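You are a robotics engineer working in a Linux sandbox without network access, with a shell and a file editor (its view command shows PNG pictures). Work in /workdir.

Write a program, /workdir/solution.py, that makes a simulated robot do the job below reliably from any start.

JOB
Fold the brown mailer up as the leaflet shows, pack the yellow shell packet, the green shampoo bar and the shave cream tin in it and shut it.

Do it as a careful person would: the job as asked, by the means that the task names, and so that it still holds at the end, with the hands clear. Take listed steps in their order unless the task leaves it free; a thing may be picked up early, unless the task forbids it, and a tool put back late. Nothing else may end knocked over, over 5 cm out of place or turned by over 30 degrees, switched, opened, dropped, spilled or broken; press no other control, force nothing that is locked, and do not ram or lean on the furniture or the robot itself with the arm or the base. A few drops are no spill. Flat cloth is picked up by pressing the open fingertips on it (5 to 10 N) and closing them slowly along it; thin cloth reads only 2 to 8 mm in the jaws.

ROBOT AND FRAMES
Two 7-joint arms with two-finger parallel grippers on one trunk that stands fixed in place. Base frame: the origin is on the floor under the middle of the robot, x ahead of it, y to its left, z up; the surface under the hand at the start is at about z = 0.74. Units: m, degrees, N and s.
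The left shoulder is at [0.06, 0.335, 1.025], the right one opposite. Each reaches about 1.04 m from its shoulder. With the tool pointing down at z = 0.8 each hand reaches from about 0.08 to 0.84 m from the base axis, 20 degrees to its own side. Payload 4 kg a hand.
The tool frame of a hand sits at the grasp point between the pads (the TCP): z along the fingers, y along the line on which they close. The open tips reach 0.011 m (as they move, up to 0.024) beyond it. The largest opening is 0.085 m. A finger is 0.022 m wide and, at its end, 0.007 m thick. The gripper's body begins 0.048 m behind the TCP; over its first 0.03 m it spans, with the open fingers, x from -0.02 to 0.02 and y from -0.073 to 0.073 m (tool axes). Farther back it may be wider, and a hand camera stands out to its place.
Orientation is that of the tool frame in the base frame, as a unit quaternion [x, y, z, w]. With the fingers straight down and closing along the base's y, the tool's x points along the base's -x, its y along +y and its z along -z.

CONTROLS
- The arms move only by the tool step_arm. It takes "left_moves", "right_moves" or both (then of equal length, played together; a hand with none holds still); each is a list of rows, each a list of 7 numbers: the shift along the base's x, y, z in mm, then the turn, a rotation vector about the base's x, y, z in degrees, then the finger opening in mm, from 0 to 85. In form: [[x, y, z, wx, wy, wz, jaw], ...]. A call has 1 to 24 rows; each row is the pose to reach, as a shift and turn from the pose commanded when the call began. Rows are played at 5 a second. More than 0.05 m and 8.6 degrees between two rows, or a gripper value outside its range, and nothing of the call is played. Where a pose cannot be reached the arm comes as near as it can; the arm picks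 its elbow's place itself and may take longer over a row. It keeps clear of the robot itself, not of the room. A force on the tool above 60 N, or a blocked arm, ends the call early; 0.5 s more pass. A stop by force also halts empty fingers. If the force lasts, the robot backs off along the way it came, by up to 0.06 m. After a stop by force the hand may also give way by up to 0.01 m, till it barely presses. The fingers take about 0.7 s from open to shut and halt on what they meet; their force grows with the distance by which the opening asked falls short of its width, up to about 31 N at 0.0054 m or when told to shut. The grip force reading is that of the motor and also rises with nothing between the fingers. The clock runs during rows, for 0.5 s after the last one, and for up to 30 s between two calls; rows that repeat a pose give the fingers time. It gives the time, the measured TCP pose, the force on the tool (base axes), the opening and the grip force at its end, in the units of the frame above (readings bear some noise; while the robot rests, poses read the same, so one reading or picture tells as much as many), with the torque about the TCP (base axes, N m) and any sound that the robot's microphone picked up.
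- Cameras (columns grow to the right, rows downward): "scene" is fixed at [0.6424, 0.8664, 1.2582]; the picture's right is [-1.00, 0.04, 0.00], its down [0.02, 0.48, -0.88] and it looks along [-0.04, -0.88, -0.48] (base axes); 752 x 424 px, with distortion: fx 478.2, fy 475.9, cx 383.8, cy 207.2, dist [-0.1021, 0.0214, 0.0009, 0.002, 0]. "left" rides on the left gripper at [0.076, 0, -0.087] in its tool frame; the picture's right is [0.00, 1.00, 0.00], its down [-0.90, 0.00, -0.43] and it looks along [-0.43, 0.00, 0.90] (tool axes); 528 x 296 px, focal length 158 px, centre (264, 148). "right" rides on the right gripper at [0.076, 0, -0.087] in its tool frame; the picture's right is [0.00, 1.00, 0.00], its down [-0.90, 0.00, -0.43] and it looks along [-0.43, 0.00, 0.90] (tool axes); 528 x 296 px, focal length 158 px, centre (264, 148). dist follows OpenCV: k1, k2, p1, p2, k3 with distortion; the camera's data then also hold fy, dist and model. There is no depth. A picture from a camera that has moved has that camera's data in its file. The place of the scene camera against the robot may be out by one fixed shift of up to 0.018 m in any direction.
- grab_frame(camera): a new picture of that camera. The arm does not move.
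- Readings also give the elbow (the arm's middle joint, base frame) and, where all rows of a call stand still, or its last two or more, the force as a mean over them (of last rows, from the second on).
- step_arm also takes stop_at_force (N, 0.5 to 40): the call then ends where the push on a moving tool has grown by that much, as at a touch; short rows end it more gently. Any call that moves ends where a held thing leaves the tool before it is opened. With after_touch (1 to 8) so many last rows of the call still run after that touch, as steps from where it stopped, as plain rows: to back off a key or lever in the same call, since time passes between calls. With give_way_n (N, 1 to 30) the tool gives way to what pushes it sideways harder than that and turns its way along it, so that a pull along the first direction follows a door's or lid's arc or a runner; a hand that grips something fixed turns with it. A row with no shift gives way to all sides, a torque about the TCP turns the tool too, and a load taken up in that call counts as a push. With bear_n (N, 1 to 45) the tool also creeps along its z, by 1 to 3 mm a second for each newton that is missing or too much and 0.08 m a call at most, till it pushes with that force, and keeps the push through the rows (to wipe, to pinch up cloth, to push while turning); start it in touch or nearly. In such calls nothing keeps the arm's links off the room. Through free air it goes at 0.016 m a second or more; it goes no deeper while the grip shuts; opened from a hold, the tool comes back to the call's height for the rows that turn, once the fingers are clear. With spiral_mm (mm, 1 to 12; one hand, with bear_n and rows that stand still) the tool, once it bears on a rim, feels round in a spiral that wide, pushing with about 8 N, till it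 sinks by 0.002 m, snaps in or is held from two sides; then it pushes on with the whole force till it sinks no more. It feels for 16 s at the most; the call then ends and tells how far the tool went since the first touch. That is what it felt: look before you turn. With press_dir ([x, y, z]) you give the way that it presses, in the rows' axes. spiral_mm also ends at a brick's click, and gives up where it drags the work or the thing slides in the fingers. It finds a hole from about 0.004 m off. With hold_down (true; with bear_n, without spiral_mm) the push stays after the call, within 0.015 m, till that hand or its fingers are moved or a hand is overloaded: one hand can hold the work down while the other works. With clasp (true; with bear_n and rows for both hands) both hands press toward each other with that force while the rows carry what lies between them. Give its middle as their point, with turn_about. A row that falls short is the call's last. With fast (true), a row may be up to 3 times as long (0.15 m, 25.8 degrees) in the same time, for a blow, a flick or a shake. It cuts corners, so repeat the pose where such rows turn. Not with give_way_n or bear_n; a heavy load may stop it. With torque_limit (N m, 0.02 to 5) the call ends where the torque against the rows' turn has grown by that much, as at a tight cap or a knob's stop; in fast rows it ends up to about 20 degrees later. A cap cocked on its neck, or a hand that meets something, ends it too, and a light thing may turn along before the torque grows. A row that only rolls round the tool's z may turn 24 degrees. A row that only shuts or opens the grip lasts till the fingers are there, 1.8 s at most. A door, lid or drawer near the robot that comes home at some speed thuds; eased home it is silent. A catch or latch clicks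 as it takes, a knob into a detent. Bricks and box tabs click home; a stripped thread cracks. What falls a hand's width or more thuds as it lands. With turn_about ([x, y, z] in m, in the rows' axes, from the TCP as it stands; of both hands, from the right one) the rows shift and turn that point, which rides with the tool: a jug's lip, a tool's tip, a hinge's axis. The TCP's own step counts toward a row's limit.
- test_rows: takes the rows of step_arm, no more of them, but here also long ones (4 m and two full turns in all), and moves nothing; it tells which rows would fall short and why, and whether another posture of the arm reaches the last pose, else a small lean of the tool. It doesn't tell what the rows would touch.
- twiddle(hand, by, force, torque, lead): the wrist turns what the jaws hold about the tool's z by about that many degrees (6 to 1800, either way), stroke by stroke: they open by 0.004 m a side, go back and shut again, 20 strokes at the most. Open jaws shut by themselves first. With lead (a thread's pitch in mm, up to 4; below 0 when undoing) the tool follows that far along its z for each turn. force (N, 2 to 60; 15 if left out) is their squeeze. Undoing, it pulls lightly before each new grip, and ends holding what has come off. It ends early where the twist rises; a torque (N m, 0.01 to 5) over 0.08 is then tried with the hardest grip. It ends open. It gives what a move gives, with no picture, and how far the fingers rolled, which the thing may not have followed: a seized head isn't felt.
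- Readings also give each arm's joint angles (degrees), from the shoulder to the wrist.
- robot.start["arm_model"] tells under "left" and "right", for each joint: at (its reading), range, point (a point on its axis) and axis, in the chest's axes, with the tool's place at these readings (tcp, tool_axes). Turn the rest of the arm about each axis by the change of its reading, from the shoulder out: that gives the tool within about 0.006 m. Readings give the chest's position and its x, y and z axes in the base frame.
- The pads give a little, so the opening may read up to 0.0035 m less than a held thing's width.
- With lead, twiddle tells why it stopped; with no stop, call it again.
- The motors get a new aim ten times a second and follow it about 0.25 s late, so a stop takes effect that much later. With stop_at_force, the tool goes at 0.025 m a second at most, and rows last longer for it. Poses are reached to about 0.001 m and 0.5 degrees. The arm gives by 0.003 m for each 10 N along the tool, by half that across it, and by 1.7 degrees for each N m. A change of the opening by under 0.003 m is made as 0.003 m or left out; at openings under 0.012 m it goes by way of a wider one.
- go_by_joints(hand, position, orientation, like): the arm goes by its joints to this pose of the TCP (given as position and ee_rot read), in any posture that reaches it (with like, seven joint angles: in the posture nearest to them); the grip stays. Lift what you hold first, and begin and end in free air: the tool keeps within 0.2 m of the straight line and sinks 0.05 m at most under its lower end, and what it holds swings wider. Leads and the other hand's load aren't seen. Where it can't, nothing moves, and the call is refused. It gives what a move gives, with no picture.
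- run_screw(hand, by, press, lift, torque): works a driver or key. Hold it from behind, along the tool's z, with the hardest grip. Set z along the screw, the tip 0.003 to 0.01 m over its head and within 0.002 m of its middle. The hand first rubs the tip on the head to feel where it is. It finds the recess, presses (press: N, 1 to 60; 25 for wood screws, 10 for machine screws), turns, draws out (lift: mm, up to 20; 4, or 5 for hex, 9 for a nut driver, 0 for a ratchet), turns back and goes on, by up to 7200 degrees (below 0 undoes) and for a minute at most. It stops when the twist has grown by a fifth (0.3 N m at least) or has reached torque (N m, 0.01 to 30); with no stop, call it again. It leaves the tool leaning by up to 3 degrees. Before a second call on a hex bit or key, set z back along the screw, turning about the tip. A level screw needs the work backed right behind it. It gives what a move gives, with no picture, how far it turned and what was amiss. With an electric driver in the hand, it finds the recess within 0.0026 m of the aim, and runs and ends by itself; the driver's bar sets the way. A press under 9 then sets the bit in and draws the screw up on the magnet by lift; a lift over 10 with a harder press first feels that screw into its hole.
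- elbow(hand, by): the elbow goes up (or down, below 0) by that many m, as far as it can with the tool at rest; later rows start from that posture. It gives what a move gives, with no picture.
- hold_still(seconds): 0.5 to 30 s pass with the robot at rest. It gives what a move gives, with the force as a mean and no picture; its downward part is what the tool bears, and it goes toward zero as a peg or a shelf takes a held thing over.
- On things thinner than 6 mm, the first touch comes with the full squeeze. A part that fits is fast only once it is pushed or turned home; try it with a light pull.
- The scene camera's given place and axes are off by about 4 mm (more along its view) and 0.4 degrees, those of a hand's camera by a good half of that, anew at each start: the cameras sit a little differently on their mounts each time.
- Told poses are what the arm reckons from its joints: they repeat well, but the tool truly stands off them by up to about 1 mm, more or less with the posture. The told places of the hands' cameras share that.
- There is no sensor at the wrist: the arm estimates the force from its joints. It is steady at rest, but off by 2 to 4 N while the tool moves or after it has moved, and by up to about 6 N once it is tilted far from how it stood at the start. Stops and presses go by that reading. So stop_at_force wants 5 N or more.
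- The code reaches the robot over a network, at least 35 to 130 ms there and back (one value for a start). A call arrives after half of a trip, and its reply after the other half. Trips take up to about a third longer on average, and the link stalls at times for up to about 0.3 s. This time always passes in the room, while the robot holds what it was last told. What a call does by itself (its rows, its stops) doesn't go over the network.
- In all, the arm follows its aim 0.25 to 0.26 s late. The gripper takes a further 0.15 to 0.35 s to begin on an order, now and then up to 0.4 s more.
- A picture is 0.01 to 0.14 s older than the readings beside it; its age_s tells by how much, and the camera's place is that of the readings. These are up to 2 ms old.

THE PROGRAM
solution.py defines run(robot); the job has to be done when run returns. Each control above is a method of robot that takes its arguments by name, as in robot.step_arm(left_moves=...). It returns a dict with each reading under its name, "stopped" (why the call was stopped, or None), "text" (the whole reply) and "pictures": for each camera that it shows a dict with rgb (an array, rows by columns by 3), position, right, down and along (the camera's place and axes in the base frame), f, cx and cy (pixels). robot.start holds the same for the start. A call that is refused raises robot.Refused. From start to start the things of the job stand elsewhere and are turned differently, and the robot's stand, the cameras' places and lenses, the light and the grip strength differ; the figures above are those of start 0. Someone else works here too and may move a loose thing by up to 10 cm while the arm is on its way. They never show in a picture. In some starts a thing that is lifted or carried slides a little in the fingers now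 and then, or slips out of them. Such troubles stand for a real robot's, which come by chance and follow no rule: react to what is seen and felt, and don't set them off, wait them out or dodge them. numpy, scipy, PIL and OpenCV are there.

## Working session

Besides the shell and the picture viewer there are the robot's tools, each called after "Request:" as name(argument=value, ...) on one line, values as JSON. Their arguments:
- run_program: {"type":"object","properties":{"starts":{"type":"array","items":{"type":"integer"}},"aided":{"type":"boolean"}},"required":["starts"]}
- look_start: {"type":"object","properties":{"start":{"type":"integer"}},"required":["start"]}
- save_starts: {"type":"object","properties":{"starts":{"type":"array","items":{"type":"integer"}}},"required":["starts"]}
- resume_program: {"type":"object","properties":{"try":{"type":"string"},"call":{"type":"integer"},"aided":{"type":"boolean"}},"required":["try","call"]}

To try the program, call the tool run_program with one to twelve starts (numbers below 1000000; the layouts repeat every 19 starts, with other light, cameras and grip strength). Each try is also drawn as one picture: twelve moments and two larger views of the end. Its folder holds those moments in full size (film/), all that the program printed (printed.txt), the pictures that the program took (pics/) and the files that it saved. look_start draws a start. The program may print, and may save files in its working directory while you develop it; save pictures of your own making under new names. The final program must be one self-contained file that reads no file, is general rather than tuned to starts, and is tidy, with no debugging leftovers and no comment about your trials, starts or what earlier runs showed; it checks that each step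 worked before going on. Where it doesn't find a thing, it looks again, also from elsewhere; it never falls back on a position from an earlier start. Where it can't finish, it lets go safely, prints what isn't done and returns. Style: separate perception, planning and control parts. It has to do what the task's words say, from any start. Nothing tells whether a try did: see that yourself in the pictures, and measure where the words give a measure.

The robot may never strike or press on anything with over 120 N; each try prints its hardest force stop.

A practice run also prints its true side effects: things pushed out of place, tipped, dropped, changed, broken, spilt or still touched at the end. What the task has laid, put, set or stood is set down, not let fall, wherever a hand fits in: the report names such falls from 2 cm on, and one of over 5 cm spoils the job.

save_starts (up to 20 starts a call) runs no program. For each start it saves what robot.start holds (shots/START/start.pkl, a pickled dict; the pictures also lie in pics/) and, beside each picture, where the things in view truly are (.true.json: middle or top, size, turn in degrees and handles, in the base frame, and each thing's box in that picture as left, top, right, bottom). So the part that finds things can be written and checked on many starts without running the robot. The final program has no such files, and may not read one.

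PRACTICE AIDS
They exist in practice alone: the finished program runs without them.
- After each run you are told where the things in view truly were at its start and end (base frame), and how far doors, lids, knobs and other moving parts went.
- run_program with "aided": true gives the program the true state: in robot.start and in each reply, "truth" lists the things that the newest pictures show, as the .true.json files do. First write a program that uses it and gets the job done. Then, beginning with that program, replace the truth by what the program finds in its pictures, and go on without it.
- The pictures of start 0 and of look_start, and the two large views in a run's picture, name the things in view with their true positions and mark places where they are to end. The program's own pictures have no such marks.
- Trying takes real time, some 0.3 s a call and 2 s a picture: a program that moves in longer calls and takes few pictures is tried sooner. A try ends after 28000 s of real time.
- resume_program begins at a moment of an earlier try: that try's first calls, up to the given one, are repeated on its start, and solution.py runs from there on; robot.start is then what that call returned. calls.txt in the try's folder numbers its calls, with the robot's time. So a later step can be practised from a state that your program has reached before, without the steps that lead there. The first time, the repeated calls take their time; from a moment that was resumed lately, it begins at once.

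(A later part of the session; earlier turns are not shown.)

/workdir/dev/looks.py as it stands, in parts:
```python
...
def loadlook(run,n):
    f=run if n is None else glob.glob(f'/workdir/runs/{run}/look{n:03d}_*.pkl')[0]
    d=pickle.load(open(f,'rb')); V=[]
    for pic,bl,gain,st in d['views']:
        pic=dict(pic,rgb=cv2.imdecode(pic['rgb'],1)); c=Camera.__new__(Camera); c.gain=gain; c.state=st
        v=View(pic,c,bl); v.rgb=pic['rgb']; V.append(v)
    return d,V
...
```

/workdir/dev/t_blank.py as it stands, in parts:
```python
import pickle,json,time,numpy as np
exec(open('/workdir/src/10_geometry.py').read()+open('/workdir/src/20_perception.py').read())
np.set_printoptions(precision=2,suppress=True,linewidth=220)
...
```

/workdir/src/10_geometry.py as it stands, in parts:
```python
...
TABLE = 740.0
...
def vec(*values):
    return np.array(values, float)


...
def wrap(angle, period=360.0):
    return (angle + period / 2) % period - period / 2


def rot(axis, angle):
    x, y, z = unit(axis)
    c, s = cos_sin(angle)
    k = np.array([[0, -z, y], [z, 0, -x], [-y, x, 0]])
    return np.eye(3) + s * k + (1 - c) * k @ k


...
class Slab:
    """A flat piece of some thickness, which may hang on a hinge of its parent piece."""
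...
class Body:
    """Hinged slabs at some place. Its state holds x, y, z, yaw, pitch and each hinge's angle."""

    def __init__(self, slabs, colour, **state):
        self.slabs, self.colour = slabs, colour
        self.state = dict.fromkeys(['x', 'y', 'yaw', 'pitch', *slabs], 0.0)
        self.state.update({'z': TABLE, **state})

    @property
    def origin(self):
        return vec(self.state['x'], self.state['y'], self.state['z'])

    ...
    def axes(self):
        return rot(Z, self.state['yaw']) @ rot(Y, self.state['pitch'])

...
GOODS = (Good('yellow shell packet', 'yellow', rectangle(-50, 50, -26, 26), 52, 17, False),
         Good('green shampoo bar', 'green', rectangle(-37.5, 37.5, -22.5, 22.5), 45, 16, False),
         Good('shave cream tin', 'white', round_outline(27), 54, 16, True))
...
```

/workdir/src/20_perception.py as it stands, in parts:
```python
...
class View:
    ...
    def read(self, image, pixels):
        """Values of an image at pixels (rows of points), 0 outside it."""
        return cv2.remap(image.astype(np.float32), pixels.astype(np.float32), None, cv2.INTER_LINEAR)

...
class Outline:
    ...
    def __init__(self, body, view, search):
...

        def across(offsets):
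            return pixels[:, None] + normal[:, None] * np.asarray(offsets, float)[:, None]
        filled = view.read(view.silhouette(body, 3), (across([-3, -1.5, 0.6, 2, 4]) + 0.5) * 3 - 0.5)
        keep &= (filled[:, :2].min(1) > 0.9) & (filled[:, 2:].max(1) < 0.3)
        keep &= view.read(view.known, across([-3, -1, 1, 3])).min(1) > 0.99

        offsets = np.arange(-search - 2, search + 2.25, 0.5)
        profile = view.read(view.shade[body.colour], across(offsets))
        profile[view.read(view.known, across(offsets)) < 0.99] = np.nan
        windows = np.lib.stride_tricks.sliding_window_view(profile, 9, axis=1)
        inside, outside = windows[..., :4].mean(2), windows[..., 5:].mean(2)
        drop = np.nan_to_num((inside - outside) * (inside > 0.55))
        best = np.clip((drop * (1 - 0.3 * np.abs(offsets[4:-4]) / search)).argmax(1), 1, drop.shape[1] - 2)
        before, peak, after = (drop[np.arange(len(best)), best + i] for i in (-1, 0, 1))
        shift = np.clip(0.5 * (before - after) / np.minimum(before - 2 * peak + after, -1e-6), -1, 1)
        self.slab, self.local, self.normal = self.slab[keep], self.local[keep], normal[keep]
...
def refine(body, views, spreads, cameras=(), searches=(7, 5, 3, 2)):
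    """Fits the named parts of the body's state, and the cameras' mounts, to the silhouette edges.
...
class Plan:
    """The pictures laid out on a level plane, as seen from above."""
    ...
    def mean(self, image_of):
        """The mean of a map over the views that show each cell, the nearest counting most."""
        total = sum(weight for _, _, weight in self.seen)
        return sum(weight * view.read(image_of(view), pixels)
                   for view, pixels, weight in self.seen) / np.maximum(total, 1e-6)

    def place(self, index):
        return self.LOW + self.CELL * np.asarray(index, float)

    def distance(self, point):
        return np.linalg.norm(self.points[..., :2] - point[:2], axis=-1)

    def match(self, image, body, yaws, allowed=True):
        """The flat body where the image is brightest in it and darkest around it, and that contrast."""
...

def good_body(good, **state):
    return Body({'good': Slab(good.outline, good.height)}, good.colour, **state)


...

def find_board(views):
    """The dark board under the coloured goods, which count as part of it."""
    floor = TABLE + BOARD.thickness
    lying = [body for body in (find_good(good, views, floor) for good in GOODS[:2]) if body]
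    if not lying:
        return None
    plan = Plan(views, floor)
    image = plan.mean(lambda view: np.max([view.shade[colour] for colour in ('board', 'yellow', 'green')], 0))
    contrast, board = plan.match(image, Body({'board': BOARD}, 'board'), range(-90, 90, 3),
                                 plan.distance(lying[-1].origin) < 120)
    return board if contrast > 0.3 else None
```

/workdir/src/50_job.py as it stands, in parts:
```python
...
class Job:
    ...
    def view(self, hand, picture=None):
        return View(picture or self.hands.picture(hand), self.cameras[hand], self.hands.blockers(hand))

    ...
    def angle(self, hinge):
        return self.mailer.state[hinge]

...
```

View /workdir/tmp/a.png

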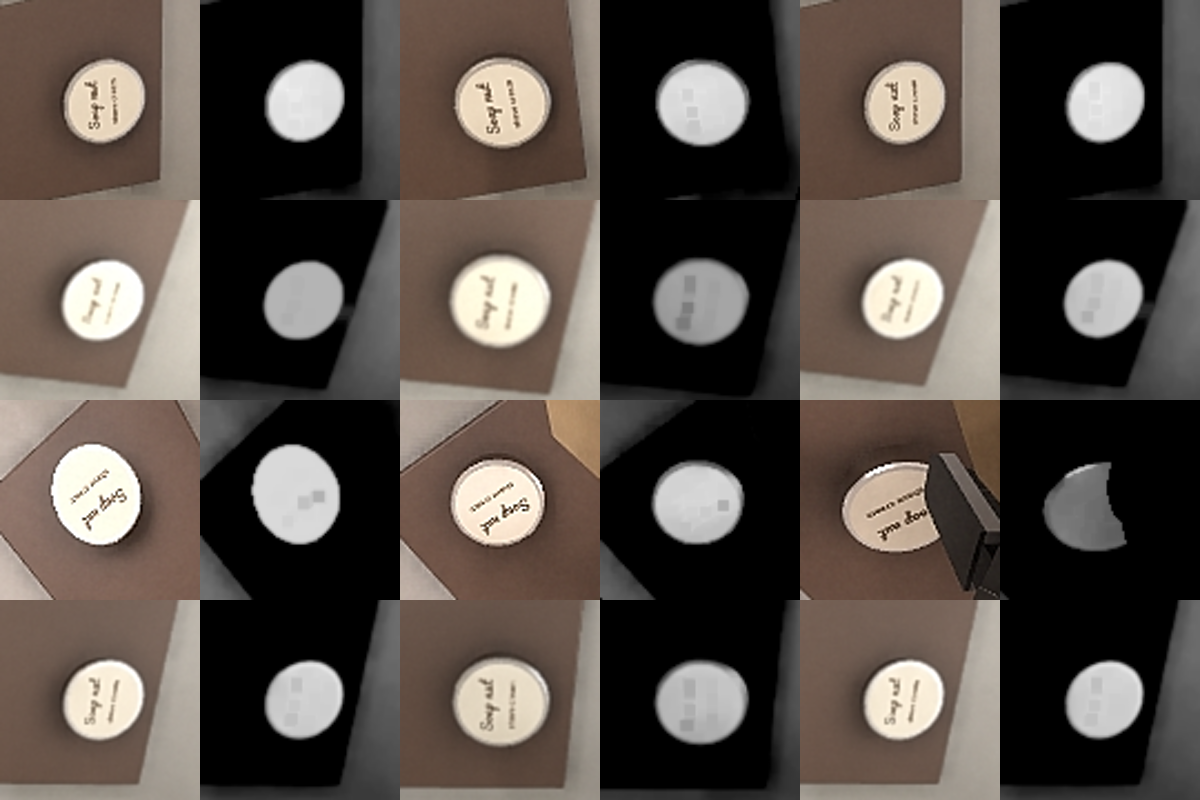

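```bash
cd /workdir && for s in 12 7; do sed -n '/^== 9/,/^== 11/p' runs/044_start$s/log.txt | grep -v "elbow\|240 -[23][0-9] 1[23]\|stops so far: 1$" | sed 's/^#[0-9]* [0-9]*s //; s/ \[[-0-9. ]*\] *$//' | cut -c1-110 | paste -sd'|' | cut -c1-2300; echo; done; sed -n '/^== 11/,$p' runs/044_start10/log.txt | grep "white" | head -4
```

```text
== 9 pack the yellow shell packet (call 349, 1188s real)|l:[-243 -30 130] F[-1 0 -1] w13|l:[-242 -30 130] F[-1 0 0] w13|r:[48 -3 4] F[-4 2 11] w14|r:[50 -35 4] F[1 4 11] w14|r:[148 -36 106] F[0 -2 0] w14| L40 ag0.79 n161 sp[0.4 0.3 0.1] err [2. 0.5 0.1] LT93/81.1 LI86/98.3 RT93/79.7 RI86/99.6|l:[-241 -30 130] F[-1 0 -1] w85|r:[433 177 170] F[-1 -1 -1] w85| L41 yellow [510.8 -249.6 748.] [0.2 -2.4 -0.5 -0.1] 0|r:[402 98 109] F[1 -1 0] w85| L42 yellow [509.3 -251.2 748.] [1.7 -0.8 -0.5 0.] 0|r:[404 97 47] F[1 -1 0] w85| L43 yellow [511. -251.5 748.] [-0. -0.5 -0.5 -0.2] 0|r:[405 99 39] F[1 0 0] w66|r:[404 99 11] F[0 0 0] w66|r:[403 99 11] F[1 0 -1] w51|r:[404 99 109] F[0 -2 -2] w51|r:[209 -30 115] F[-1 -2 -2] w51| L44 ag0.72 n163 sp[0.3 0.2 0.1] err [1.8 -0.4 0.1] LT93/81.1 LI86/98.3 RT93/79.7 RI86/99.6|r:[-1 1 85] F[0 0 0] w51|r:[0 4 12] F[0 -3 -1] w51|r:[0 4 5] F[0 -2 1] w51|r:[-1 -7 115] F[-1 0 -2] w62|r:[211 -30 130] F[-1 -2 -1] w85|== 10 pack the green shampoo bar (call 380, 1243s real)|r:[433 176 170] F[0 -2 -1] w85| L45 green [590.5 -258.4 748.] [0.5 -1.6 -0. -0.3] 0|r:[404 177 108] F[0 -1 0] w85| L46 green [590.1 -259.3 748.] [0.9 -0.7 -0. -0.3] 0|r:[404 177 48] F[0 -1 -1] w85| L47 green [590.1 -259.4 748.] [0.9 -0.6 -0. -0.1] 0|r:[406 177 38] F[0 -1 -1] w59|r:[405 178 12] F[0 -1 -2] w59|r:[405 178 12] F[0 -1 -2] w45|r:[405 177 109] F[-1 -1 -2] w45|r:[210 -30 116] F[-1 -1 -2] w45| L48 ag0.75 n167 sp[0.3 0.2 0.1] err [1.7 -0.3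 0.1] LT93/81.1 LI86/98.3 RT93/79.7 RI86/99.6|r:[0 0 85] F[0 0 -1] w45|r:[-1 5 29] F[0 -2 -1] w45|r:[-1 5 27] F[1 -2 0] w45|r:[0 -8 115] F[0 -1 0] w55|r:[210 -30 129] F[0 -2 -1] w85|== 11 pack the shave cream tin (call 402, 1278s real)

== 9 pack the yellow shell packet (call 300, 1061s real)|r:[48 -4 3] F[-5 2 11] w14 [2.8 0. 0.1] F89|r:[59 -32 4] F[-1 4 10] w14|r:[147 -33 107] F[-1 0 -1] w14| L38 ag0.91 n222 sp[0.5 0.3 0.1] err [1.9 1.4 0.4] LT93/80.6 LI86/98.7 RT93/80.4 RI86/98.9|r:[239 -30 130] F[-1 1 0] w85|r:[340 177 170] F[-1 1 -1] w85| L39 yellow [573.5 -137.1 748.] [0.5 -2.9 -0.5 1.2] 0|r:[299 99 108] F[-1 1 0] w85| L40 yellow [572.3 -138.5 748.] [1.7 -1.5 -0.5 0.8] 0|r:[302 97 48] F[0 0 0] w85| L41 yellow [573.6 -138.7 748.] [0.4 -1.3 -0.5 0.4] 0|r:[301 99 39] F[0 1 1] w66|r:[301 97 10] F[-1 0 0] w66|r:[301 98 11] F[-1 0 0] w52|r:[301 98 109] F[0 1 0] w52|r:[210 -30 115] F[0 1 -1] w52| L42 ag0.69 n142 sp[0.3 0.2 0.1] err [2.6 0.1 -0.2] LT93/80.6 LI86/98.7 RT93/80.4 RI86/98.9|r:[0 -1 85] F[0 0 1] w52|r:[1 3 12] F[1 0 0] w52|r:[0 3 5] F[-1 0 1] w52|r:[0 -8 115] F[-1 0 0] w62|r:[210 -30 130] F[-1 0 0] w85|== 10 pack the green shampoo bar (call 330, 1118s real)|r:[241 -30 130] F[0 0 1] w85|r:[342 172 170] F[1 1 0] w85| L43 green [652.7 -143.9 748.] [1.3 -2.1 -0. 0.7] 0|r:[312 173 108] F[0 0 0] w85| L44 green [653.6 -144.9 748.] [0.4 -1.1 -0. 1.2] 0|r:[313 173 48] F[0 1 1] w85| L45 green [653.6 -145.1 748.] [0.4 -0.9 -0. 0.6] 0|r:[314 174 38] F[0 0 0] w59|r:[314 174 12] F[-1 1 0] w59|r:[314 174 11] F[-1 1 0] w45|r:[314 174 108] F[0 1 -1] w45|r:[210 -30 116] F[0 1 0] w45| L46 ag0.75 n156 sp[0.3 0.3 0.1] err [2.3 0.1 -0.1] LT93/80.6 LI86/98.7 RT93/80.4 RI86/98.9|r:[1 1 86] F[-1 0 0] w45|r:[1 4 29] F[-1 1 0] w45|r:[0 4 21] F[-1 -1 3] w45|r:[1 -8 115] F[1 1 -1] w55|r:[210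 -30 130] F[-1 0 -1] w85|== 11 pack the shave cream tin (call 352, 1153s real)

 L45 white [478. -49.9 748.] [1. -1.1 0. 28.] 0
 L46 white [477.5 -47.9 748.] [1.5 -3.1 0. 28.] 0
 L47 white None None 0
 L48 white [516. -91.9 748.] [1. -0.1 0. 28.] 0
```

```bash
cd /workdir && python3 - <<'E'
p='src/20_perception.py'; s=open(p).read()
a=s.index('def good_body('); b=s.index('def find_board(')
s=s[:a]+'''def good_body(good, floor, **state):
    """What shows of a good in its own colour: all of it, or only the label on a tin's lid."""
    shown = 0.5 if good.round else good.height
    return Body({'good': Slab(good.outline, shown)}, good.colour, z=floor + good.height - shown, **state)


def fit_good(good, body, views, rise=0.01, searches=(5, 3, 2)):
    """Fits a good's place, and its height within rise, to its edges; None if the pictures do not bear it out."""
    fit = refine(body, views, {'x': 10, 'y': 10, 'z': rise, 'yaw': 0.01 if good.round else 10}, searches=searches)
    return fit.body if fit.agreement > 0.5 and fit.count >= 10 else None


def find_good(good, views, floor, near=None, radius=0.0):
    """A good that lies flat at the height floor, and within radius of near if that is given."""
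    plan = Plan(views, floor + good.height)
    image = plan.mean(lambda view: view.shade[good.colour])
    yaws = [0] if good.round else range(-90, 90, 6)
    contrast, body = plan.match(image, good_body(good, floor), yaws, near is None or plan.distance(near) < radius)
    body.state['level'] = min(1.2 * image[plan.distance(body.origin) < 18].mean(), 1.0)
    return fit_good(good, body, views) if contrast > 0.22 else None


'''+s[b:]
s=s.replace("profile = view.read(view.shade[body.colour], across(offsets))","profile = view.read(view.shade[body.colour], across(offsets)) / body.state['level']")
open(p,'w').write(s)
p='src/10_geometry.py'; s=open(p).read()
s=s.replace('''    """Hinged slabs at some place. Its state holds x, y, z, yaw, pitch and each hinge's angle."""''','''    """Hinged slabs at some place. Its state holds x, y, z, yaw, each hinge's angle and the level of its colour."""''')
s=s.replace("dict.fromkeys(['x', 'y', 'yaw', 'pitch', *slabs], 0.0)","dict.fromkeys(['x', 'y', 'yaw', *slabs], 0.0)").replace("{'z': TABLE, **state}","{'z': TABLE, 'level': 1.0, **state}").replace("return rot(Z, self.state['yaw']) @ rot(Y, self.state['pitch'])","return rot(Z, self.state['yaw'])")
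open(p,'w').write(s)
E
grep -n "pitch" src/*.py; cat > tmp/t4.py <<'E'
exec(open('/workdir/dev/looks.py').read().split("if __name__")[0])
for r in ('044_start1','044_start7','044_start10','044_start12'):
    o=[]; last=None
    for f in sorted(glob.glob(f'/workdir/runs/{r}/look*.pkl'))[30:]:
        d,V=loadlook(f,None)
        if d['kind']=='good':
            g=[g for g in GOODS if g.name==d['good']][0]; last=g
            if not g.round or len(o)>9: continue
            a=d['args'][0]; b=find_good(g,V,748,*a[1:]); t=d['things'][g.name]
            o.append(f"{f[-12:-9]} "+(str((np.array(t['centre'][:2])*1000-b.origin[:2]).round(1))+f"{b.state['level']:.1f}" if b else 'None'))
        elif last and not last.round and d['kind']=='track':
            t=d['things'][last.name]; c=np.array(t['centre'])*1000
            if c[2]<800: continue
            for dx in (0,8,-8):
                e=rot(Z,t['yaw'])@vec(dx,0,0)
                b=fit_good(last,good_body(last,c[2]-last.height/2+2,x=c[0]+e[0],y=c[1]+e[1],yaw=t['yaw']+2),V[1:],3,(12,7,4,2))
                o.append('hand '+(str(np.r_[c-b.origin-Z*last.height/2,wrap(t['yaw']-b.state['yaw'],180)].round(1)) if b else 'None'))
    print(r[4:],*o,sep=' | ')
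E
python3 tmp/t4.py | tr -s ' '
```

```text
start1 | hand [-0.3 1.3 1. 0.2] | hand [-0.3 1.3 1.1 0.2] | hand [-0.3 1.3 1. 0.2] | hand [-0.5 0.8 1.1 -0.2] | hand [-0.5 0.8 1.1 -0.2] | hand [-0.6 0.8 1.1 -0.2] | 046 [0.2 2.2]1.0 | 047 [1.1 1.6]1.0 | 048 [0.1 1.7]1.0 | 049 [1.3 1.5]1.0
start7 | hand [-1.3 -1. 2.9 0.2] | hand [-1.3 -1. 2.8 0.2] | hand [-1.4 -0.9 2.9 0.3] | hand [-0.8 -1. 3. -0.2] | hand [-0.8 -1. 3. -0.2] | hand [-0.8 -1. 3.1 -0.2] | 047 [ 1. -1.3]0.8 | 048 [-0.8 -0.4]0.7 | 049 [ 1.2 -1.6]0.9 | 050 [-0.5 -0. ]0.8
start10 | hand [ 0.2 -0.2 1.7 0.4] | hand [ 0.2 -0.2 1.7 0.4] | hand [ 0.2 -0.2 1.7 0.4] | hand [ 0.6 0.5 1.7 -0.1] | hand [ 0.6 0.5 1.8 -0.1] | hand [ 0.6 0.5 1.7 -0.1] | 045 [ 0.8 -1.2]1.0 | 046 [ 0.3 -0.5]1.0 | 047 None | 048 [ 0.9 -0.3]1.0
start12 | hand [0.9 1. 2.5 0.1] | hand [0.9 1. 2.5 0.1] | hand [1.1 1.2 2.5 0.4] | hand [0. 0.6 1.9 0.2] | hand [0. 0.6 1.9 0.2] | hand [-0. 0.6 2. 0.2] | 049 [-0. -1.3]1.0 | 050 [-1.3 -0.2]0.9 | 051 [-0. -1.2]1.0 | 052 [-1.1 -0.3]0.9
```

```bash
cd /workdir; wc -l src/*
```

```text
  199 src/10_geometry.py
  366 src/20_perception.py
  444 src/30_planning.py
  264 src/40_control.py
  515 src/50_job.py
 1788 total
```

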